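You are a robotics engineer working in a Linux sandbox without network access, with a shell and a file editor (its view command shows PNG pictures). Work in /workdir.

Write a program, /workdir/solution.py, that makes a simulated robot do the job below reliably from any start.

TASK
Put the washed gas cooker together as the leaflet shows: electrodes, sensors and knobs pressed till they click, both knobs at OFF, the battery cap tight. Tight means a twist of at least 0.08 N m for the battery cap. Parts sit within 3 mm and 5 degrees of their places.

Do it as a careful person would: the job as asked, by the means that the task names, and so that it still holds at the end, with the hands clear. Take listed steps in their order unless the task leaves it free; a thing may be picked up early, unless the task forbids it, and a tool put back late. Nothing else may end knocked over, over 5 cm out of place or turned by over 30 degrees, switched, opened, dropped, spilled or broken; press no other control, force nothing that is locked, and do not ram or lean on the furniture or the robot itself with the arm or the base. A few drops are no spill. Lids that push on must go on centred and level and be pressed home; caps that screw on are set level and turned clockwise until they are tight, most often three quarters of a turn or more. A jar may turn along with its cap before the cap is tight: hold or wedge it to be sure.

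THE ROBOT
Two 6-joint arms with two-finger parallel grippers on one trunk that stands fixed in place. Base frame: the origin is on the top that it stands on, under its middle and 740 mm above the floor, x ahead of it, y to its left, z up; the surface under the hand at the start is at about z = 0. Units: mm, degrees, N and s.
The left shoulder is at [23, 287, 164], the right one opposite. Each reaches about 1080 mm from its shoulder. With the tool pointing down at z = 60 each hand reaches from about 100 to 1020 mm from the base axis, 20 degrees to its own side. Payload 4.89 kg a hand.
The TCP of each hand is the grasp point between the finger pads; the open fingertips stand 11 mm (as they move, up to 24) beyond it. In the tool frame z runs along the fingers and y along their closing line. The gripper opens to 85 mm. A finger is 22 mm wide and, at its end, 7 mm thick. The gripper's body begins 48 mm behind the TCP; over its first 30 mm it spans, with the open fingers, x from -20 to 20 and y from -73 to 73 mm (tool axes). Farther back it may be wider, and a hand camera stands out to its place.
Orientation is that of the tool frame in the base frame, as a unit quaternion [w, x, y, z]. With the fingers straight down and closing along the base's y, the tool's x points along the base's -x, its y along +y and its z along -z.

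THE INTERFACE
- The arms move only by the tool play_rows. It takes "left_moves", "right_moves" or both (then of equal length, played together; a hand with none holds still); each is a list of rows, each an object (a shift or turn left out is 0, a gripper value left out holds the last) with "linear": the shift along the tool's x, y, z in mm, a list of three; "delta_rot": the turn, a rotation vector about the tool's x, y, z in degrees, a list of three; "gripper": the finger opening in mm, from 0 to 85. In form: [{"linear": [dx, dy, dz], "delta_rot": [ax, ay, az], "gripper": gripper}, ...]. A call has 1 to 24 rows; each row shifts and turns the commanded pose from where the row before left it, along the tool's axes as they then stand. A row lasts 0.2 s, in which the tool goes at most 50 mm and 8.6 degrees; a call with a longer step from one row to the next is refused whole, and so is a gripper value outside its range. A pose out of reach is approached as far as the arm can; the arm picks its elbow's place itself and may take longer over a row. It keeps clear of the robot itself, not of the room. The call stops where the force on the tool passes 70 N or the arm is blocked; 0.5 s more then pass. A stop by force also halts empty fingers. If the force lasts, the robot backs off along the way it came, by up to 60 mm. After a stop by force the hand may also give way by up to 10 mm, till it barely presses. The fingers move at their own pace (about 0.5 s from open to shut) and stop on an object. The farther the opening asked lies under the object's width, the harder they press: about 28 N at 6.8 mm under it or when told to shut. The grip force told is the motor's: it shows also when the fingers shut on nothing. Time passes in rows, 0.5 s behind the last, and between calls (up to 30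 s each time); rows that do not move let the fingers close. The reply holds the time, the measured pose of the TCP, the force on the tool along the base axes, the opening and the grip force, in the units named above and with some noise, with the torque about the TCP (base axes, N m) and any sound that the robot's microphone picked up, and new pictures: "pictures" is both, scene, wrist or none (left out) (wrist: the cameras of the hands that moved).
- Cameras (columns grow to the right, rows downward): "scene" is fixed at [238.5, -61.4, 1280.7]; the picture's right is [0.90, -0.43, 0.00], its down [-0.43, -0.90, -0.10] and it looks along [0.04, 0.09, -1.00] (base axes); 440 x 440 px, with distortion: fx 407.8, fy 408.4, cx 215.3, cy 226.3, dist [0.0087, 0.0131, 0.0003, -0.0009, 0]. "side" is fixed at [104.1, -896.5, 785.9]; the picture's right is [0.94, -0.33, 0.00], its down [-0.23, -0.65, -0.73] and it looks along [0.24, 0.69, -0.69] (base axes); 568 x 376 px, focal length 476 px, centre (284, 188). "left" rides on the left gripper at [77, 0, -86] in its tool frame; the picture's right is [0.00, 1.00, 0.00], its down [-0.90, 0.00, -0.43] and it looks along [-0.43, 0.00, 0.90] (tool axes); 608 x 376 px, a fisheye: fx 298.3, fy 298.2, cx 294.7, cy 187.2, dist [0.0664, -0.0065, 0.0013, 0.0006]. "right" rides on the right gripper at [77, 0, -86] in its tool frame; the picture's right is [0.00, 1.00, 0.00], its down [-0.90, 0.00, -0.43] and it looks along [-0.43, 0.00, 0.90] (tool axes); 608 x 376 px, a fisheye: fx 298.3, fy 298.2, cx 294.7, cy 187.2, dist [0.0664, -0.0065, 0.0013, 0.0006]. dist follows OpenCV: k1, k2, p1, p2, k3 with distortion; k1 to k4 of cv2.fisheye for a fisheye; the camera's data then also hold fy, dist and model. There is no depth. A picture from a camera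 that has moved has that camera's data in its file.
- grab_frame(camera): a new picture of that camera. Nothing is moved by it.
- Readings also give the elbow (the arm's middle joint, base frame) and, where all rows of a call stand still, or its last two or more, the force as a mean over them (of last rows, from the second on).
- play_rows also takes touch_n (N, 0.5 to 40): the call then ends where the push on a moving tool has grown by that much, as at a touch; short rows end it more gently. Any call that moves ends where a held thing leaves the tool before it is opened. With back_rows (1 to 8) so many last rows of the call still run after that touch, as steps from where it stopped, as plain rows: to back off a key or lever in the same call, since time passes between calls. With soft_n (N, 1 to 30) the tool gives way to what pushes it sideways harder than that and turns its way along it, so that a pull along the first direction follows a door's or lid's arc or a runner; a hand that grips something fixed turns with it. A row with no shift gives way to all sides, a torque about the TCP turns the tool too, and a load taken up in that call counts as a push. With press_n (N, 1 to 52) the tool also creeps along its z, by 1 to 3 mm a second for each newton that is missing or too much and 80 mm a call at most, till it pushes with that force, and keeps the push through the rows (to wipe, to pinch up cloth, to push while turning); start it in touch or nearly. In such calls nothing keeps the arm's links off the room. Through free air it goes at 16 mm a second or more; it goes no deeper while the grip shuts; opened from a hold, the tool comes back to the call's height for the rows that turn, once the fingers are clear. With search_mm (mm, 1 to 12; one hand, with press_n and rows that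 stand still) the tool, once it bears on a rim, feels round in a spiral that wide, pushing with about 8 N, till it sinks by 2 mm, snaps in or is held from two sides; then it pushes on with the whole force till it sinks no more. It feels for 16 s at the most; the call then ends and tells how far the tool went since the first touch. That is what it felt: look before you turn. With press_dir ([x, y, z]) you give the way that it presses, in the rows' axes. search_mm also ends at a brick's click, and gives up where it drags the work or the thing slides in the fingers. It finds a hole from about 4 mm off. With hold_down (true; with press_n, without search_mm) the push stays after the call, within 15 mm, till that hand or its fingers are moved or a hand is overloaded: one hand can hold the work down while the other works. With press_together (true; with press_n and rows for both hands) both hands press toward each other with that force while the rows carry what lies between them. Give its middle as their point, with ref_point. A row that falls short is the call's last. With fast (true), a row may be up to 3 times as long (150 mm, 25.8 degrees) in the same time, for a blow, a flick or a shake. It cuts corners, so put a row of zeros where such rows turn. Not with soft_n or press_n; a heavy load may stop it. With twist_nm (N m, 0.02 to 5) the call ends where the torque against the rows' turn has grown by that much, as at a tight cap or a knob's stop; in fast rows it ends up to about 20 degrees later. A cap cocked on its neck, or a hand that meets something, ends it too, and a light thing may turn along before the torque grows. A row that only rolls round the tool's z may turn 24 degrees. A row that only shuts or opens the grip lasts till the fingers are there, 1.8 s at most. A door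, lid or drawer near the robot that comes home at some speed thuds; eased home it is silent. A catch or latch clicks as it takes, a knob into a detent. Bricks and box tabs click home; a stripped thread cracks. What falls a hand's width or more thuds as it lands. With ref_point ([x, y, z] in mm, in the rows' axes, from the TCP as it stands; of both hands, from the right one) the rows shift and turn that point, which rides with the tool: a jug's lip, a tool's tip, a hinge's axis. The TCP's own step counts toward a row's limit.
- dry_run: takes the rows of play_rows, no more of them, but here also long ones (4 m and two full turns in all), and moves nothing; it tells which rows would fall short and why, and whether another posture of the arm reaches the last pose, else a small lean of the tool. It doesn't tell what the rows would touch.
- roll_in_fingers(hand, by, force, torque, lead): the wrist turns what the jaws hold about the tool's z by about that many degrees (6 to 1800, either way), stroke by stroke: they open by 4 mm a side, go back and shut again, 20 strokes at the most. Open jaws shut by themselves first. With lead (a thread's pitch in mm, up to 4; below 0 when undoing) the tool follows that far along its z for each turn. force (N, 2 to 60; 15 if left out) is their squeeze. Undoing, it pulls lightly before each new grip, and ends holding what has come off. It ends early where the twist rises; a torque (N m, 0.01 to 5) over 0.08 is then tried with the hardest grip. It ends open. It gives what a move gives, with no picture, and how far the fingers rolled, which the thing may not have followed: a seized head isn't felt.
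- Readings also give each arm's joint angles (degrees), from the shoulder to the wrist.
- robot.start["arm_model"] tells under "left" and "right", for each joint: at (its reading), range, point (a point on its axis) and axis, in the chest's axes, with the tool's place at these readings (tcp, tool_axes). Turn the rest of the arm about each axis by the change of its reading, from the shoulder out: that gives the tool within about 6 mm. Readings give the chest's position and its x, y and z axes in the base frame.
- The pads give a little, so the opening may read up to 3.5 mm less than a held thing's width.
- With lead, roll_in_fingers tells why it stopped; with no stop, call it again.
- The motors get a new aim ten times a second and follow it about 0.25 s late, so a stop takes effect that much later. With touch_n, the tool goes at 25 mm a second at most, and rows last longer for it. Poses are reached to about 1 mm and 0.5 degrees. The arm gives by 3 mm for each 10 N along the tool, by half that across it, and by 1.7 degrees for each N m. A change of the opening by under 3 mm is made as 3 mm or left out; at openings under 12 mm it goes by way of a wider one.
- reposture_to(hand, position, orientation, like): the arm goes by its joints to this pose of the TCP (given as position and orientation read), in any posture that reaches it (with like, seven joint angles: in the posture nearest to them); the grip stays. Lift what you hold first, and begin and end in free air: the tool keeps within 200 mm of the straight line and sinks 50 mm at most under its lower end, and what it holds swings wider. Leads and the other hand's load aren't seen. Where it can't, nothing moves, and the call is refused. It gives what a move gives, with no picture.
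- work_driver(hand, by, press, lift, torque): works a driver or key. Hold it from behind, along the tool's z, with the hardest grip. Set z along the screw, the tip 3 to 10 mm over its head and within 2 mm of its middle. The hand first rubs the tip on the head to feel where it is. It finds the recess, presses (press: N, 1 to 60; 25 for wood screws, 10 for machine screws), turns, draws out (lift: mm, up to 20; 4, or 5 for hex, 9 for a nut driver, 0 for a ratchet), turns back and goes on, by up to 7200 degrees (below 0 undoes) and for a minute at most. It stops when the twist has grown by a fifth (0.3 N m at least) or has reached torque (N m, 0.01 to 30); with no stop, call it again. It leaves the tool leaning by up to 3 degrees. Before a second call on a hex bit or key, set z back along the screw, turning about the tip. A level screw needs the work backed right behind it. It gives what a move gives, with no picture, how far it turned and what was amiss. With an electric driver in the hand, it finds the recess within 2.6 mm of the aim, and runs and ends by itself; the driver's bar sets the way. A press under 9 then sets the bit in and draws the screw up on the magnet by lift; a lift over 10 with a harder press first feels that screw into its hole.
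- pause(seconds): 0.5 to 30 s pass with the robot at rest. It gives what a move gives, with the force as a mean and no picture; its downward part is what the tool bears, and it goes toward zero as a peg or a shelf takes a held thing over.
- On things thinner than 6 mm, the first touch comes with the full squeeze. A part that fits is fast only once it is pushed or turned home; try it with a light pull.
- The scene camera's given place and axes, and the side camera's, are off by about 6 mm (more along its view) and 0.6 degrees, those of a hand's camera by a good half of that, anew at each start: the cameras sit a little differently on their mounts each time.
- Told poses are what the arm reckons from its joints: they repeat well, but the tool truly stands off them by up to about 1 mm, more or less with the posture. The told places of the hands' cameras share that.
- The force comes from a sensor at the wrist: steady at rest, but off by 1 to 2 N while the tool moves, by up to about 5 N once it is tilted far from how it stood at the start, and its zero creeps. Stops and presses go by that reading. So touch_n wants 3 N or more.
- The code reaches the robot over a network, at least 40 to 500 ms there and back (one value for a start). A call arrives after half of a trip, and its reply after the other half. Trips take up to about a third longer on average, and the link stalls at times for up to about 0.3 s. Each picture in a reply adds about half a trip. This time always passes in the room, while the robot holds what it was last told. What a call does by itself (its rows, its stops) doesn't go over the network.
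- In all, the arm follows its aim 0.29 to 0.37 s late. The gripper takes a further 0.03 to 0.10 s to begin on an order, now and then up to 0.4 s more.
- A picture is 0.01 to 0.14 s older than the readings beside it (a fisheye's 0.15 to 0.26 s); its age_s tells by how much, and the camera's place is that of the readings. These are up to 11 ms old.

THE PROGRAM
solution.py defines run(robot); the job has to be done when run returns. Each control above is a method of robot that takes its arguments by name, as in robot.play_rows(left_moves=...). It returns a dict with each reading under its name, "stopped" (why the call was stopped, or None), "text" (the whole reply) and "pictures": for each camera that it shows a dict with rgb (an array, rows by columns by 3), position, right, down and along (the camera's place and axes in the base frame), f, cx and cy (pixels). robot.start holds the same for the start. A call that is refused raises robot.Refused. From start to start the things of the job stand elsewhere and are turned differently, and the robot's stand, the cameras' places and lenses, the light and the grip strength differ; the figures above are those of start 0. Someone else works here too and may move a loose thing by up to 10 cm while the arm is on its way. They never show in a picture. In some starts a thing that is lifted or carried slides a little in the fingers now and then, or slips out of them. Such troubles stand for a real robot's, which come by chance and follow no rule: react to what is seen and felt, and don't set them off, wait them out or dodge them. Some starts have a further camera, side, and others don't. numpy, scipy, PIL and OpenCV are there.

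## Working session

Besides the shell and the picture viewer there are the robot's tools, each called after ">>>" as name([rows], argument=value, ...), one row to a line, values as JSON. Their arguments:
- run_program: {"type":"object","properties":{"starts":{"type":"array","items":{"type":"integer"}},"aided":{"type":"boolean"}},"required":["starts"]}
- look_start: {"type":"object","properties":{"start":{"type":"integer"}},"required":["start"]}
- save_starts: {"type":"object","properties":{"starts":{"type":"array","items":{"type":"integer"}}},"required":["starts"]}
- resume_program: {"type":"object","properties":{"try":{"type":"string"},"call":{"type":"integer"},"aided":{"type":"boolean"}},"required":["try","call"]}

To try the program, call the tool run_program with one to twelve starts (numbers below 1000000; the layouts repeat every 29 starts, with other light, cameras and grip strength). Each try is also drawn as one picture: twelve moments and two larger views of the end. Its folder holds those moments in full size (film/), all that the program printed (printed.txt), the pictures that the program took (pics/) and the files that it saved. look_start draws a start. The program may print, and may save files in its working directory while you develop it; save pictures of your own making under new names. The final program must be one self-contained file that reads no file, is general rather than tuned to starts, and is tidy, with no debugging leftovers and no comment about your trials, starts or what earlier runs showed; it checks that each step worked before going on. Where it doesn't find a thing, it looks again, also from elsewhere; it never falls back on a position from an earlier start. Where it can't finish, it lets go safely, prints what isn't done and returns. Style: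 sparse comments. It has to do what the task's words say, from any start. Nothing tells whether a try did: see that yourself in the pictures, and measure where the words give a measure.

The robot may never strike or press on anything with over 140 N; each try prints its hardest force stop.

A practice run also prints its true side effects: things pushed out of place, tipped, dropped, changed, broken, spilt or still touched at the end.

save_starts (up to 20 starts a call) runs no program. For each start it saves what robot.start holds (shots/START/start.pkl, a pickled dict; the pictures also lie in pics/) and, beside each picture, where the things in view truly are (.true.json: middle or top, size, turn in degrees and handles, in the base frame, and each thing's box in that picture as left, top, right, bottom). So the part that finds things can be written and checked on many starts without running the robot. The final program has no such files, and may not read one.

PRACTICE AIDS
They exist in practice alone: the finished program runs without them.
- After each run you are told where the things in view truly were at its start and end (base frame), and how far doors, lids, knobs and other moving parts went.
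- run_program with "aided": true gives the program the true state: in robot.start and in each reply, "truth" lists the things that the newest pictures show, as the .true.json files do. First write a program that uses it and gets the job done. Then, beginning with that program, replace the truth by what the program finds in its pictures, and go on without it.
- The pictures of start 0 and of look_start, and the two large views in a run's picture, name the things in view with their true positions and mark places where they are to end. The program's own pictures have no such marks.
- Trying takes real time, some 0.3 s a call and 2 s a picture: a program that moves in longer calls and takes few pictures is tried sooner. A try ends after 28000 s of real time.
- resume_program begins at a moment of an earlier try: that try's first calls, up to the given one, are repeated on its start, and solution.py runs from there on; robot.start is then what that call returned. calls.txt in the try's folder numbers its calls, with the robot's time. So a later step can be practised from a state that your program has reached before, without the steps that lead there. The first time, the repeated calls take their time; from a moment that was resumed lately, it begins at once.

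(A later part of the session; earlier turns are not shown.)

```bash
cd /workdir && cat runs/009_start0/printed.txt | cut -c1-260 | head -150
```

```text
== flame sensor # 0 0
  plan flame sensor right 0.0 [-110.  110.   30.] 38.4
  shift right 18.3 7.5 33 [150. 107.   4.]
  look [ 290.6 -139.2    4.3] [0.2 2.2] 0.76 1.0
   #5 play_rows {'touch_n': 3} stopped in row 8 (right hand): the force on the tool changed by as much as was asked; the commanded pose now l 
  at [0.1 0.1 0.7] [-0.4 -0.7 -0.5]
  shut [ 0.3 -0.1  0.4] [ 0.3 -0.1 -0.1] 32.8
  lifted [-0.6  0.  -1.3] 32.8
   #13 play_rows {'touch_n': 3} stopped in row 8 (right hand): the force on the tool changed by as much as was asked; the commanded pose now l 
  set down [ 0.7  0.  -0.3] [-0.5  0.4  0.2] 32.8
  plan flame sensor right 0.0 [-110.  110.   30.] 22.1
  look [147.3 106.4   4.2] [2.8 2.3] 0.73 1.0
   #19 play_rows {'touch_n': 3} stopped in row 8 (right hand): the force on the tool changed by as much as was asked; the commanded pose now l 
  at [-0.1 -0.4  0.8] [-0.1  0.1  0.8]
  shut [-0.1 -0.4  0.7] [0.2 0.3 0.4] 8.8
  lifted [-0.5  0.2 -0.5] 8.8
  in hand [ 0.9 -0.  -0.3] [-0.5  2.9  0. ] 0.73 0.5
  cooker [-0.4 -0.   0.3] [ 0.02  0.06 -0.05] 0.68 0.38
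   #29 play_rows {'touch_n': 4} stopped in row 4 (right hand): the force on the tool changed by as much as was asked; the commanded pose now l 
  down [0.2 0.5 9.4] [-0.6  0.7  0.3]
   #30 play_rows {'press_n': 20, 'press_dir': [-0.8668679252839898, 0.0004906304601413614, 0.49853762084278297]} None {'heard': 'snap'}
  pressed [-0.4  0.2 -0.1] [-8.8 -0.3 19. ] 8.8
  cooker [-0.5 -0.1  0.2] [0.01 0.08 0.02] 0.64 0.6
  seated [ 0.  -0.5  0.9] [-1.  -0.1 -0. ] 0.56 1.0
== flame sensor # 32 63.0
  plan flame sensor right 3.3333333333333335 [-116.  116.   21.] 24.6
  shift right 16.0 8.5 32 [150. 107.   4.]
  look [270.2 -27.4   4.3] [1.5 0.2] 0.78 1.0
   #36 play_rows {'touch_n': 3} stopped in row 9 (right hand): the force on the tool changed by as much as was asked; the commanded pose now l 
  at [-0.4  0.2  0.4] [-0.2 -0.1 -0.3]
  shut [-0.5  0.1  0.4] [-0.7 -0.5 -0.8] 32.5
  lifted [ 0.1  0.1 -1.4] 32.5
   #43 play_rows {'touch_n': 3} stopped in row 8 (right hand): the force on the tool changed by as much as was asked; the commanded pose now l 
  set down [-0.  -0.3 -0.3] [-0.1  0.   1.5] 32.5
  plan flame sensor right 3.3333333333333335 [-116.  116.   21.] 12.5
  look [150.7 106.3   4.3] [1.1 0.2] 0.74 1.0
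   #49 play_rows {'touch_n': 3} stopped in row 9 (right hand): the force on the tool changed by as much as was asked; the commanded pose now l 
  at [-0.  -0.3  0.8] [-0.4  0.4  0. ]
  shut [-0.  -0.2  0.7] [-0.1  0.4 -0.3] 8.8
  lifted [-0.6  0.1 -0.8] 8.8
  in hand [ 0.8  0.7 -0.3] [ 0.4  1.5 -0. ] 0.54 0.53
  cooker [-0.6  0.1  0.4] [0.03 0.07 0.11] 0.66 0.72
   #56 play_rows {'touch_n': 4} stopped in row 6 (right hand): the force on the tool changed by as much as was asked; the commanded pose now l 
  down [-0.   0.   2.7] [-1.1  0.7  2. ]
   #57 play_rows {'press_n': 20, 'press_dir': [-0.9414107804164032, 0.0016796909368675395, 0.3372579445382049]} None {'heard': 'snap'}
  pressed [-0.  -0.2  0.8] [-5.9  0.8 19.1] 8.8
  cooker [-0.5  0.1  0.4] [0.04 0.1  0.13] 0.67 0.93
  seated [ 0.  -0.9 -0.6] [-0.6  0.7 -0. ] 0.45 1.0
== spark electrode # 59 116.7
  plan spark electrode left 3.3333333333333335 [-42. 155.   7.] 25.6
  shift right 7.4 0.0 9 [264. 179.   4.]
  look [246.  164.8   4.3] [1.  1.3] 0.71 1.0
   #64 play_rows {'touch_n': 3} stopped in row 7 (right hand): the force on the tool changed by as much as was asked; the commanded pose now l 
  at [0.2 0.4 0.8] [ 0.  -0.1  0.3]
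  shut [0.1 0.3 0.7] [ 0.  -0.1  0. ] 8.8
  lifted [-0.3 -0.6 -1.3] 8.8
   #70 play_rows {'touch_n': 3} stopped in row 8 (right hand): the force on the tool changed by as much as was asked; the commanded pose now l 
  set down [ 0.1  0.4 -0.2] [0.  0.3 0.5] 8.8
  plan spark electrode left 3.3333333333333335 [-42. 155.   7.] 16.4
  look [265.5 179.1   4.3] [1.3 0.2] 0.68 1.0
   #77 play_rows {'touch_n': 3} stopped in row 8 (left hand): the force on the tool changed by as much as was asked; the commanded pose now li 
  at [ 0.5 -0.6  0.5] [-0.4  0.6  0.1]
  shut [ 0.6 -0.6  0.2] [ 0.  -0.2  0. ] 9.2
  lifted [-0.2  0.  -0.6] 9.2
  in hand [-0.7 -0.1  0.2] [-0.2  0.8  0. ] 0.27 0.55
  cooker [0.5 0.6 0.3] [-0.04  0.    0.09] 0.75 0.74
   #83 play_rows {'touch_n': 4} stopped in row 3 (left hand): the force on the tool changed by as much as was asked; the commanded pose now li 
  down [-0.  -0.4 10.1] [ 2.2 -0.3  1. ]
   #84 play_rows {'press_n': 20, 'press_dir': [-0.9376940654109811, 0.003312049680745166, 0.34744621169317536]} None {'heard': 'snap'}
  pressed [-1.  -0.6  1.7] [-5.9 -0.8 19.3] 8.8
  cooker [ 0.3  0.5 -0.1] [-0.03  0.02  0.08] 0.73 0.93
  seated [-0.   0.1 -0. ] [ 2.3 -0.4  0. ] 0.6 1.0
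== spark electrode # 86 175.8
  plan spark electrode left 0.0 [-39. 146.  10.] 32.6
  shift left 12.4 6.0 32 [264. 179.   4.]
  look [281.1  40.    4.3] [1.6 3.3] 0.75 1.0
   #90 play_rows {'touch_n': 3} stopped in row 7 (left hand): the force on the tool changed by as much as was asked; the commanded pose now li 
  at [-0.3  0.5  0.1] [-0.5  0.  -0.2]
  shut [-0.3  0.5 -0.1] [-0.1  0.   0.5] 32.0
  lifted [ 0.2  0.2 -0.3] 32.0
   #97 play_rows {'touch_n': 3} stopped in row 8 (left hand): the force on the tool changed by as much as was asked; the commanded pose now li 
  set down [ 0.2 -0.1 -0.2] [-0.2 -0.3  0.5] 32.0
  plan spark electrode left 0.0 [-39. 146.  10.] 22.3
  look [263.8 178.6   4.3] [0.5 1.2] 0.57 1.0
   #103 play_rows {'touch_n': 3} stopped in row 7 (left hand): the force on the tool changed by as much as was asked; the commanded pose now li 
  at [ 0.  -0.1  0.6] [-1.   1.1 -0.4]
  shut [ 0.  -0.2  0.5] [-1.1  0.3 -0.2] 9.2
  lifted [-0.5  0.5 -1.3] 9.2
  in hand [ 0.5  0.3 -0.1] [-1.1 -1.8  0. ] 0.48 0.52
  cooker [1.  0.6 0. ] [ 0.   -0.01  0.07] 0.72 0.4
   #109 play_rows {'touch_n': 4} stopped in row 3 (left hand): the force on the tool changed by as much as was asked; the commanded pose now li 
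  down [0.2 0.3 9.8] [ 1.5 -0.4  1.7]
   #110 play_rows {'press_n': 20, 'press_dir': [-0.8664009322377206, -0.0025806580678073288, 0.49934233229473524]} None {'heard': 'snap'}
  pressed [-0.5  0.1  2.1] [-5.4  3.4 20.9] 8.8
  cooker [0.7 0.7 0.2] [-0.01  0.02  0.06] 0.69 0.64
  seated [-1.1 -0.8 -0.1] [-1.   1.7  0. ] 0.69 1.0
== large spill ring # 112 227.3
  plan large spill ring left 0 [  21. -162.  -61.] 24.6
  look [ 1.913e+02  2.946e+02 -1.000e-01] [0.7 0. ] 0.64 0.92
  at [-0.1  0.7 -0.5] [-0.9  1.1 -0.1]
  shut [-0.1  0.7 -0.4] [-1.1  1.3 -0.2] 5.3
  lifted [-1.3  1.1 -1.3] 4.8
  in hand [-0.5 -0.4 -0.6] [-0.3 -0.5 -0. ] 0.4 0.66
  cooker [ 0.6  0.5 -0.3] [-0.    0.    0.14] 0.65 0.42
   #121 play_rows {'touch_n': 4} stopped in row 13 (left hand): the force on the tool changed by as much as was asked; the commanded pose now l 
  down [ 0.7 -0.8  2.1] [-1.1  1.3 -1.3]
  pressed [ 0.1 -0.8  0.8] [-2.9 -0.4  4.7] 4.8
  cooker [ 0.5  0.3 -0.4] [-0.01  0.01  0.16] 0.61 0.5
  seated [1.3 0.6 0.7] [-0.2 -1.9  0. ] 0.68 0.94
== small spill ring # 124 253.9
  plan small spill ring right 0 [  0. 169.  63.] 27.9
  look [ 3.633e+02 -3.330e+02 -1.000e-01] [1.6 0. ] 0.65 0.93
  at [ 0.6  0.5 -0.3] [-0.2  0.2  0.9]
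  shut [ 0.6  0.5 -0.3] [-0.1  0.1  0.9] 5.3
  lifted [-0.1  0.1 -0.7] 5.3
  in hand [-0.4 -0.7 -1. ] [-0.9  0.1 -0. ] 0.62 0.66
  cooker [-0.1 -0.  -0. ] [ 0.    0.03 -0.09] 0.49 0.7
   #134 play_rows {'touch_n': 4} stopped in row 13 (right hand): the force on the tool changed by as much as was asked; the commanded pose now  
  down [ 0.2 -0.1 -0.4] [-0.1  0.2  1.2]
  pressed [ 0.2 -0.3 -0.5] [-1.3  0.1  6.2] 5.3
  cooker [ 0.1 -0.1 -0.1] [ 0.    0.02 -0.04] 0.55 0.75
  seated [ 1.3  1.6 -0.3] [ 1.6 -1.3  0. ] 0.57 0.94
== large burner head # 137 283.4
  plan large burner head right 3.0 [ -65. -156.   -7.] 18.9
  look [ 2.728e+02 -4.839e+02  1.000e-01] [0.8 0. ] 0.73 1.0
  at [-0.4 -0.5  0.1] [-0.5  0.   0.6]
  shut [-0.3 -0.5  0. ] [0.3 0.3 0.2] 57.6
  lifted [ 0.1 -0.7 -1.4] 57.6
  in hand [ 0.   0.1 -0.4] [ 0.4 -1.   0. ] 0.66 0.92
  cooker [ 0.5  0.3 -0.3] [-0.02 -0.01 -0.3 ] 0.5 0.41
   #147 play_rows {'touch_n': 4} stopped in row 7 (right hand): the force on the tool changed by as much as was asked; the commanded pose now l 
  down [-0.5  0.3  6.1] [-0.8 -0.8 -1.3]
  pressed [-0.8  0.6  0.7] [-5.4 -0.1  5. ] 57.6
  cooker [-0.3  0.4 -0.1] [-0.04 -0.   -0.07] 0.51 0.71
  seated [-0.1 -0.1  1.9] [-1.2 -1.5 -0. ] 0.67 1.0
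== small burner head # 150 309.6
  plan small burner head right 3.0 [ -65. -156.   -7.] 21.5
  look [307.7 469.7   0. ] [1.5 0. ] 0.76 1.0
  at [ 0.3 -0.4  0.4] [ 0.1 -0.8  0.8]
  shut [ 0.3 -0.3  0.3] [-0.1 -0.3  0.6] 44.0
  lifted [ 0.   0.3 -0.5] 44.0
  in hand [ 0.   0.1 -0.1] [-0.3 -2.1 -0. ] 0.63 0.87
  cooker [ 0.1 -0.  -0.2] [-0.03 -0.01 -0.06] 0.56 0.56
   #160 play_rows {'touch_n': 4} stopped in row 10 (right hand): the force on the tool changed by as much as was asked; the commanded pose now  
  down [-0.2  0.5  0.6] [-0.2  0.   1.1]
  pressed [-0.2  0.5  0.6] [-1.5 -0.5  6.2] 44.0
  cooker [-0.3 -0.4 -0.4] [-0.02 -0.   -0.04] 0.51 0.76
  seated [-0.6  0.7  1.7] [ 1.6  0.2 -0. ] 0.59 1.0
== large flame ring # 163 336.7
  plan large flame ring left 5.5 [ -80. -139.  -16.] 18.9
```

```bash
cd /workdir && wc -l src/*.py dev/*.py && cat src/a_geom.py src/b_arm.py
```

```text
   90 src/a_geom.py
  194 src/b_arm.py
  187 src/c_view.py
  229 src/d_parts.py
    9 src/e_find.py
  122 src/f_hand.py
  219 src/g_job.py
   45 dev/base0.py
   15 dev/e1.py
   55 dev/e2.py
   17 dev/e3.py
   37 dev/exp_common.py
   33 dev/geo.py
    9 dev/known0.py
   81 dev/load.py
   26 dev/m_body.py
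   25 dev/m_parts.py
   35 dev/m_parts2.py
   18 dev/spy.py
   22 dev/t1.py
   17 dev/t2.py
   10 dev/t3.py
   26 dev/t4.py
    8 dev/t5.py
   14 dev/t6.py
    8 dev/t7.py
    7 dev/t8.py
    8 dev/t_fk.py
 1566 total
"""Puts the washed gas cooker together, step by step as its leaflet shows. Units: mm, degrees, N."""
import itertools
from dataclasses import dataclass, field

import cv2
import numpy as np
from scipy.spatial.transform import Rotation

X, Y, Z = np.eye(3)


class Trouble(Exception):
    """A step did not work out."""


# ---------------------------------------------------------------- frames

def frame(position=(0, 0, 0), rotvec=(0, 0, 0)):
    T = np.eye(4)
    T[:3, :3] = cv2.Rodrigues(np.radians(np.asarray(rotvec, float)))[0]
    T[:3, 3] = position
    return T


def shift(x=0, y=0, z=0):
    return frame((x, y, z))


def turn(axis, angle):
    return frame(rotvec=axis * angle)


def upright(x, y, z=0, yaw=0):
    return frame((x, y, z), Z * yaw)


def inverse(T):
    out = np.eye(4)
    out[:3, :3] = T[:3, :3].T
    out[:3, 3] = -T[:3, :3].T @ T[:3, 3]
    return out


def apply(T, points):
    return np.asarray(points, float) @ T[:3, :3].T + T[:3, 3]


def rotvec_of(T):
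    return Rotation.from_matrix(T[:3, :3]).as_rotvec(degrees=True)


def heading_of(vector):
    return np.degrees(np.arctan2(vector[1], vector[0]))


def tilt_of(T):
    return np.degrees(np.arccos(np.clip(T[2, 2], -1, 1)))


def wrap(angle, period=360):
    return (angle + period / 2) % period - period / 2


def norm(v, axis=-1):
    return np.linalg.norm(v, axis=axis)


def gap(A, B):
    """Distance and angle between two poses."""
    D = inverse(A) @ B
    return norm(D[:3, 3]), norm(rotvec_of(D))


def between(A, B, share, turn_share=None):
    D = inverse(A) @ B
    return A @ frame(D[:3, 3] * share, rotvec_of(D) * (share if turn_share is None else turn_share))


def line(A, B, step, angle=6):
    far, turned = gap(A, B)
    n = int(max(1, np.ceil(far / step), np.ceil(turned / angle)))
    return [between(A, B, (i + 1) / n) for i in range(n)]


def compass(angles):
    a = np.radians(np.asarray(angles, float))
    return np.stack([np.cos(a), np.sin(a), 0 * a], -1)


DOWN = turn(Y, 180)


# ---------------------------------------------------------------- the arms and the room round them

CAMERA_IN_HAND = np.array([77., 0, -86])
MAST = np.array([[0, 0, 15, 57], [35, 0, 65, 42], [-45, 0, 65, 55], [0, 0, 65, 50]]
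                + [[-10, 0, z, 34] for z in range(110, 800, 35)], float)


def fingertip(width):
    """How far the fingertips stand beyond the TCP."""
    return np.sqrt(57.15 ** 2 - (width / 2 - 5) ** 2) - 32.9


def hand_balls(width):
    """The hand as balls (x, y, z, radius) in the tool frame."""
    tip, half = fingertip(width), width / 2
    balls = [(0, 0, -108, 44), (82, 0, -98, 24), (55, 0, -116, 16), (-44, 0, -100, 26)]
    for s in (-1, 1):
        balls += [(0, s * 22, -70, 26), (0, s * 50, -62, 24), (0, s * (half / 2 + 30), tip / 2 - 52, 22),
                  (0, s * (half + 15), tip - 48, 20), (0, s * (half + 8), tip - 27, 9),
                  (0, s * (half + 8), tip - 13, 6)]
        balls += [(x, s * (half + y), tip - z, 0) for x in (-11, -5.5, 0, 5.5, 11)
                  for y, z in ((0, 0), (7, 0), (0, 11), (7, 11), (3.5, 24))]
    return np.array(balls, float)


class Arm:
    """Kinematics of one arm, elbow up. The left arm is the mirror image of the right one."""
    SHOULDER, UPPER, FORE, SIDE, WRIST, TOOL = 138, 425, 392.2, 134, 100, 242

    def __init__(self, model, chest):
        self.base = np.array(model['point'][0]) + chest
        self.mirror = np.array([1, np.sign(model['axis'][0][2]), 1])
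        self.low, self.high = np.delete(np.array(model['range']), 2, 0).T + [[4], [-4]]
        self.low[[2, 4]], self.high[[2, 4]] = (12, 22), (156, 158)
        self.column = np.array([[*self.base[:2], z, r] for z, r in ((10, 77), (60, 66), (115, 63), (175, 63))])

    def _links(self, Q):
        a = np.radians(np.atleast_2d(Q)).T[:, :, None]
        zero = 0 * a[0]
        ahead = np.hstack([np.cos(a[0]), np.sin(a[0]), zero])
        side = np.hstack([-np.sin(a[0]), np.cos(a[0]), zero])
        upper, fore, wrist, under = (np.sin(t) * ahead + np.cos(t) * Z for t in (
            a[1], a[1] + a[2], a[1] + a[2] - a[3] + np.pi / 2, a[1] + a[2] - a[3] + np.pi))
        z = np.sin(a[4]) * under + np.cos(a[4]) * side
        x = -np.cos(a[5]) * wrist + np.sin(a[5]) * np.cross(z, -wrist)
        side, upper, fore, wrist, x, z = (v * self.mirror for v in (side, upper, fore, wrist, x, z))
        T = np.tile(np.eye(4), (len(x), 1, 1))
        T[:, :3, :3] = np.stack([x, np.cross(z, x), z], -1)
        T[:, :3, 3] = (self.base + self.UPPER * upper + self.FORE * fore + self.SIDE * side
                       + self.WRIST * wrist + self.TOOL * z)
        return T, side, upper, fore, wrist, z

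    def tool(self, q):
        return self._links(q)[0][0]

    def joints(self, T):
        """The joint angles for a tool pose, or None."""
        x, z = T[:3, 0] * self.mirror, T[:3, 2] * self.mirror
        v = (T[:3, 3] - self.base) * self.mirror - self.TOOL * z
        reach = np.hypot(v[0], v[1])
        if reach < self.SIDE + 45:
            return None
        q0 = np.arctan2(v[1], v[0]) - np.arcsin(self.SIDE / reach)
        ahead, side = np.array([np.cos(q0), np.sin(q0), 0]), np.array([-np.sin(q0), np.cos(q0), 0])
        pitch = np.arctan2(-z @ ahead, -z[2])
        wrist = np.cos(pitch) * ahead - np.sin(pitch) * Z
        u, w = v @ ahead - self.WRIST * np.cos(pitch), v[2] + self.WRIST * np.sin(pitch)
        cos_elbow = (u * u + w * w - self.UPPER ** 2 - self.FORE ** 2) / (2 * self.UPPER * self.FORE)
        if abs(cos_elbow) >= 1:
            return None
        q2 = np.arccos(cos_elbow)
        q1 = np.arctan2(u, w) - np.arctan2(self.FORE * np.sin(q2), self.UPPER + self.FORE * cos_elbow)
        q = np.degrees([q0, q1, q2, q1 + q2 - pitch, np.arccos(np.clip(z @ side, -1, 1)),
                        np.arctan2(x @ np.cross(z, -wrist), -x @ wrist)])
        q[0] = wrap(q[0])
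        return q if np.all((q > self.low) & (q < self.high)) else None

    def balls(self, Q, tool_balls):
        """Balls of the upper arm, of the forearm and wrist, and of the hand, for each row of Q."""
        T, side, upper, fore, wrist, z = self._links(Q)
        elbow = self.base + self.UPPER * upper
        bend = elbow + self.FORE * fore
        cross = bend + self.SIDE * side + self.WRIST * wrist
        near = [(self.base + 70 * side, 62), (self.base + self.SHOULDER * side, 68)]
        near += [(self.base + self.SHOULDER * side + t * upper, 56) for t in np.arange(60, 400, 60)]
        near += [(elbow + t * side, r) for t, r in ((self.SHOULDER, 68), (70, 62), (7, 64))]
        far = [(elbow + 7 * side + t * fore, 44) for t in np.arange(70, 380, 50)]
        far += [(bend + t * side, 50) for t in (0, 60, self.SIDE)]
        far += [(cross + t * wrist, 46) for t in (-118, -50)] + [(cross + t * z, 46) for t in (-18, 30, 85)]
        groups = [np.stack([np.column_stack([p, np.full(len(p), r)]) for p, r in g], 1) for g in (near, far)]
        hand = np.repeat(tool_balls[None], len(T), 0)
        hand[..., :3] = np.einsum('nij,kj->nki', T[:, :3, :3], tool_balls[:, :3]) + T[:, None, :3, 3]
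        return groups + [hand]


def ball_gap(a, b):
    """Smallest gap between two sets of balls, for each leading index."""
    p, q = a[..., :3], np.swapaxes(b[..., :3], -1, -2)
    squares = (p * p).sum(-1, keepdims=True) + (q * q).sum(-2, keepdims=True) - 2 * p @ q
    return (np.sqrt(np.abs(squares)) - a[..., :, None, 3] - b[..., None, :, 3]).min((-1, -2))


def solid_gap(beside, above):
    return np.hypot(np.maximum(beside, 0), np.maximum(above, 0)) + np.minimum(np.maximum(beside, above), 0)


@dataclass
class Room:
    """Obstacles: posts (x, y, bore, radius, top), convex blocks (planes, top) and balls."""
    posts: np.ndarray
    blocks: list
    balls: np.ndarray

    def clearance(self, balls, landing=False, floor=True):
        """At a landing the pads' corners (balls of no size) may come close to what is under them."""
        p, r = balls[..., :3], balls[..., 3]
        stretch = np.where(landing & (r == 0), 30, 1)
        d = p[..., 2] * stretch if floor else np.full(r.shape, np.inf)
        for planes, top in self.blocks:
            d = np.minimum(d, solid_gap((p @ planes[:, :3].T - planes[:, 3]).max(-1), (p[..., 2] - top) * stretch))
        for x, y, bore, radius, top in self.posts:
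            near = (p[..., 2] - r < top + 30) & (np.abs(p[..., 1] - y) - r < radius + 60)
            if near.any():
                radial = np.hypot(*(p[near][:, :2] - [x, y]).T)
                radial = np.maximum(radial - radius, (bore or -99) - radial)
                d[near] = np.minimum(d[near], solid_gap(radial, (p[near][:, 2] - top) * stretch[near]))
        large = r.reshape(-1, r.shape[-1])[0] > 0
        others = ball_gap(balls[..., large | (np.arange(len(large)) % 4 == 0), :], self.balls)
        return np.minimum((d - r).min(-1), others - 4)


def block(T, top, *planes):
    """A convex obstacle from its top and planes (normal, point) given in the frame T."""
    normals = [T[:3, :3] @ n / norm(n) for n, _ in planes]
    return np.array([[*n, n @ apply(T, p)] for n, (_, p) in zip(normals, planes)]), top


def arm_clearance(arm, Q, tool_balls, room, landing=False):
    """How far the arm stays from the room and from itself, for each row of Q."""
    near, far, hand = arm.balls(Q, tool_balls)
    own = np.concatenate([near[:, :8], np.repeat(arm.column[None], len(near), 0)], 1)
    links = np.concatenate([near, far], 1)
    links[..., 3] += 8
    return np.min([room.clearance(links), room.clearance(hand, landing), ball_gap(hand, own) - 22,
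                   ball_gap(far[:, 5:], own) - 20, ball_gap(hand[:, 1:4], far[:, :9]) - 12], 0)


def joint_path(stations, step=3.0):
    out = [stations[0]]
    for a, b in zip(stations, stations[1:]):
        n = int(np.ceil(np.abs((b - a) * [1.5, 1.2, 1, 0.7, 0.7, 0.45]).max() / step + 1e-6))
        out += [a + (b - a) * (i + 1) / n for i in range(n)]
    return np.array(out)


def plan_path(arm, start, goal, clearance, rng):
    """Joint-space stations from start to goal that keep clear, or None."""
    ends = clearance(np.array([start, goal]))

    def free(stations, margin):
        Q = joint_path(stations)
        allowed = np.minimum(margin, np.minimum(*(end - 1 + 1.5 * np.abs(Q - q).max(1)
                                                  for end, q in zip(ends, (start, goal)))))
        return np.all(clearance(Q) >= allowed)

    def lifted(q, height):
        T = arm.tool(q)
        top = arm.joints(shift(z=max(0, height - T[2, 3])) @ T)
        return q if top is None else top

    for margin, height in itertools.product((20, 9), (0, 120, 160, 200, 250, 320, 400)):
        stations = [start, lifted(start, height), lifted(goal, height), goal]
        if free(stations, margin):
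            return stations
    trees = [[[start]], [[goal]]]
    for i in range(500):
        mine, other = trees[i % 2], trees[1 - i % 2]
        aim = start + (goal - start) * rng.uniform() + rng.normal(0, [30, 25, 20, 30, 15, 40])
        aim = np.clip(aim, arm.low, arm.high)
        trail = min(mine, key=lambda t: norm(t[-1] - aim))
        aim = trail[-1] + (aim - trail[-1]) * min(1, 35 / norm(aim - trail[-1]))
        if arm.joints(arm.tool(aim)) is None or not free([trail[-1], aim], 10):
            continue
        mine.append(trail + [aim])
        back = min(other, key=lambda t: norm(t[-1] - aim))
        if free([aim, back[-1]], 10):
            stations = (mine[-1] + back[::-1])[::1 - 2 * (i % 2)]
            for k in range(len(stations) - 2, 0, -1):
                if free([stations[k - 1], stations[k + 1]], 10):
                    del stations[k]
            return stations
    return None
```

```bash
cd /workdir && cat runs/009_start0/printed.txt | cut -c1-220 | tail -n +150
```

```text
  plan large flame ring left 5.5 [ -80. -139.  -16.] 18.9
  look [ 41.2 190.3  -0.2] [0.4 0. ] 0.46 1.0
  at [-0.3  0.  -0.2] [ 0.1  0.9 -0.4]
  shut [-0.3 -0.  -0.3] [-0.2  1.1  0.1] 58.0
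  lifted [-0.3  0.4 -2.1] 58.0
  in hand [-0.1 -1.1  0.2] [ 0.4 -2.4 -0. ] 0.63 0.91
  cooker [ 0.1  0.4 -0.7] [0.02 0.02 0.18] 0.62 0.62
   #176 play_rows {'touch_n': 4} stopped in row 7 (left hand): the force on the tool changed by as much as was asked; the commanded pose now li 
  down [-0.1  0.1  1.8] [ 1.  -0.2  0.7]
  pressed [-0.1  0.1  1.8] [-0.4  0.5  3.2] 58.0
  cooker [ 0.5  0.5 -0.5] [ 0.04 -0.    0.03] 0.59 0.83
  seated [0.6 0.8 2. ] [ 6.1 -3.   0. ] 0.56 1.0
== small flame ring # 179 368.8
  plan small flame ring left 10.5 [  -0. -138.   -0.] 24.9
  look [ 1.951e+02 -4.155e+02  1.000e-01] [2.1 0. ] 0.59 1.0
  at [ 0.3 -0.2  0.3] [1.4 0.5 1.1]
  shut [ 0.1 -0.2  0.1] [1.1 0.2 0.8] 44.0
  lifted [ 0.1  0.2 -0.6] 44.0
  in hand [-0.5 -0.4 -0.1] [ 0.3 -0.7 -0. ] 0.39 0.89
  cooker [ 0.6 -0.1 -0.4] [-0.01 -0.    0.09] 0.6 0.42
   #189 play_rows {'touch_n': 4} stopped in row 5 (left hand): the force on the tool changed by as much as was asked; the commanded pose now li 
  down [ 0.4 -0.   6. ] [-0.8  0.8 -1.3]
  pressed [-0.2  0.2  3. ] [-1.6  2.1  5.9] 44.0
  cooker [ 0.1  0.3 -0.1] [-0.02 -0.01 -0.19] 0.58 0.71
  seated [ 0.6 -0.3  0.1] [0.  2.6 0. ] 0.71 1.0
== large burner cap # 192 397.2
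  plan large burner cap right 0.0 [ 47. 174.  -0.] 12.9
  look [ 5.243e+02 -5.314e+02 -2.000e-01] [0.8 0. ] 0.65 1.0
  at [ 0.3 -0.6 -0.3] [-0.3 -0.1  0.3]
  shut [ 0.3 -0.6 -0.3] [-0.2 -0.1  0.3] 58.5
  lifted [ 0.  -0.3 -1.6] 58.5
  in hand [-0.  -0.  -0.2] [-0.6  0.9  0. ] 0.66 0.81
  cooker [ 0.1  0.3 -0.6] [-0.09 -0.02 -0.1 ] 0.46 0.48
   #203 play_rows {'touch_n': 4} stopped in row 6 (right hand): the force on the tool changed by as much as was asked; the commanded pose now l 
  down [-0.4 -0.3  2.4] [0.6 0.5 0.8]
  pressed [-0.4 -0.3  2.3] [0.1 0.  3.2] 58.5
  cooker [-0.1  0.1 -0.1] [-0.05 -0.   -0.1 ] 0.41 0.73
  seated [ 1.5 -0.3 -0.5] [ 0.  -6.9  0. ] 0.78 1.0
== small burner cap # 206 430.1
  plan small burner cap right 8.0 [-75. 131.  22.] 17.1
  look [ 4.498e+02  5.270e+02 -2.000e-01] [2. 0.] 0.78 1.0
  at [0.1 0.5 0. ] [-0.6 -0.2  0.8]
  shut [ 0.2 -0.4 -0.2] [-0.5 -0.4  0.1] 44.9
  lifted [-0.4  0.3 -1. ] 44.9
  in hand [ 0.4 -0.1 -0.2] [-0.1  1.6  0. ] 0.6 0.74
  cooker [-0.5  0.1  0.4] [ 0.   -0.01 -0.11] 0.45 0.58
   #215 play_rows {'touch_n': 4} stopped in row 7 (right hand): the force on the tool changed by as much as was asked; the commanded pose now l 
  down [-0.4  0.5  1.3] [-0.6  0.1  0.2]
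  pressed [-0.4  0.5  1.3] [-1.2 -0.8  6.8] 44.9
  cooker [-0.3  0.1  0.2] [-0.04  0.01 -0.2 ] 0.43 0.74
  seated [1.7 0.4 0.1] [0.  0.3 0. ] 0.9 1.0
== pan support # 218 456.3
  plan pan support right 0 [-19. 179.   0.] 9.8
  look [ 5.006e+02  3.531e+02 -1.000e-01] [1.1 0.3] 0.76 0.84
  at [-0.1 -0.3 -0.6] [-1.  -0.6  0.3]
  shut [ 0.1 -0.2 -0.7] [-1.1  0.   1.4] 6.0
  lifted [-0.3 -0.2 -4.4] 6.0
  in hand [-0.1 -0.2 -0.2] [-0.1 -0.3 -0.1] 0.73 0.35
  cooker [-0.4  0.1  0.1] [-0.08 -0.01 -0.05] 0.48 0.67
   #227 play_rows {'touch_n': 4} stopped in row 7 (right hand): the force on the tool changed by as much as was asked; the commanded pose now l 
  down [ 0.1 -0.4  0.2] [-0.4  0.2 -2.3]
  pressed [ 0.2 -0.4  0.1] [-0.2  0.5  1.6] 6.0
  cooker [-0.2 -0.3  0.1] [-0.05  0.   -0.12] 0.48 0.9
  seated [ 0.1 -0.8  0.4] [-0.1 -0.2 -0.1] 0.75 0.84
== pan support # 230 481.9
  plan pan support right 0 [-20. 179.   0.] 7.0
  look [ 5.805e+02 -3.312e+02  1.000e-01] [1.3 0.2] 0.75 0.85
  at [-0.2  0.5 -0.4] [-0.9 -0.6  0.3]
  shut [-0.1  0.5 -0.5] [-1.1 -0.3  0. ] 6.0
  lifted [-0.6  0.  -4. ] 6.0
  in hand [ 0.7 -0.5 -0.2] [-0.4 -0.7 -0.2] 0.73 0.35
  cooker [-0.1 -0.3 -0.2] [ 0.    0.01 -0.12] 0.46 0.7
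   #239 play_rows {'touch_n': 4} stopped in row 7 (right hand): the force on the tool changed by as much as was asked; the commanded pose now l 
  down [-0.2  0.2  0.1] [-0.2  0.  -2.9]
  pressed [-0.   0.3  0. ] [0.2 0.1 0.8] 6.0
  cooker [ 0.1 -0.3 -0.2] [-0.    0.02 -0.  ] 0.43 0.93
  seated [-0.2 -0.3  1. ] [-0.3 -0.  -0.2] 0.77 0.83
== knob bezel # 242 506.9
  plan knob bezel right 0.0 [-69. 166.   0.] 11.2
  look [140.2  -5.6   0. ] [1. 0.] 0.61 1.0
  at [-0.1  0.2 -1.5] [-0.6  0.4  0.6]
  shut [-0.1  0.2 -1.7] [-1.  -0.7  3.1] 53.6
  lifted [ 0.4 -0.1 -1.3] 53.6
  in hand [-0.2 -0.3  0. ] [-0.7 -0.4  0. ] 0.6 0.85
  cooker [-0.6  0.2 -0.3] [-0.02 -0.01 -0.02] 0.54 0.15
   #251 play_rows {'touch_n': 4} stopped in row 6 (right hand): the force on the tool changed by as much as was asked; the commanded pose now l 
  down [-0.5  0.3  4.4] [ 0.  -1.2 -0.9]
  pressed [-0.2  0.5  1.1] [-0.6 -1.3  6. ] 53.6
  cooker [-0.8 -0.1  0.2] [-0.02 -0.02 -0.13] 0.53 0.34
  seated [-0.7 -0.2  2.3] [-0.2  0.7 -0. ] 0.68 1.0
== knob bezel # 254 529.5
  plan knob bezel right 3.0 [  22. -167.    2.] 11.5
  look [ 242.1 -215.3    0. ] [1.3 0. ] 0.7 1.0
  at [0.2 0.3 0.2] [-0.4 -0.2  0.1]
  shut [0.1 0.3 0.2] [-0.2 -0.2  0.3] 53.2
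  lifted [-0.7  0.5  0. ] 53.2
  in hand [ 1.1 -0.1 -0.1] [-0.2  3.  -0. ] 0.61 0.87
  cooker [-0.3 -0.   0.3] [-0.01 -0.   -0.05] 0.71 0.08
   #263 play_rows {'touch_n': 4} stopped in row 8 (right hand): the force on the tool changed by as much as was asked; the commanded pose now l 
  down [0.7 0.4 0.4] [-0.4 -0.5  0.7]
  pressed [0.7 0.2 0.4] [-0.2  1.8  5.1] 53.2
  cooker [-0.4 -0.   0.2] [-0.01 -0.   -0.06] 0.53 0.22
  seated [ 1.  -0.5 -1.3] [1.4 0.8 0. ] 0.65 1.0
```

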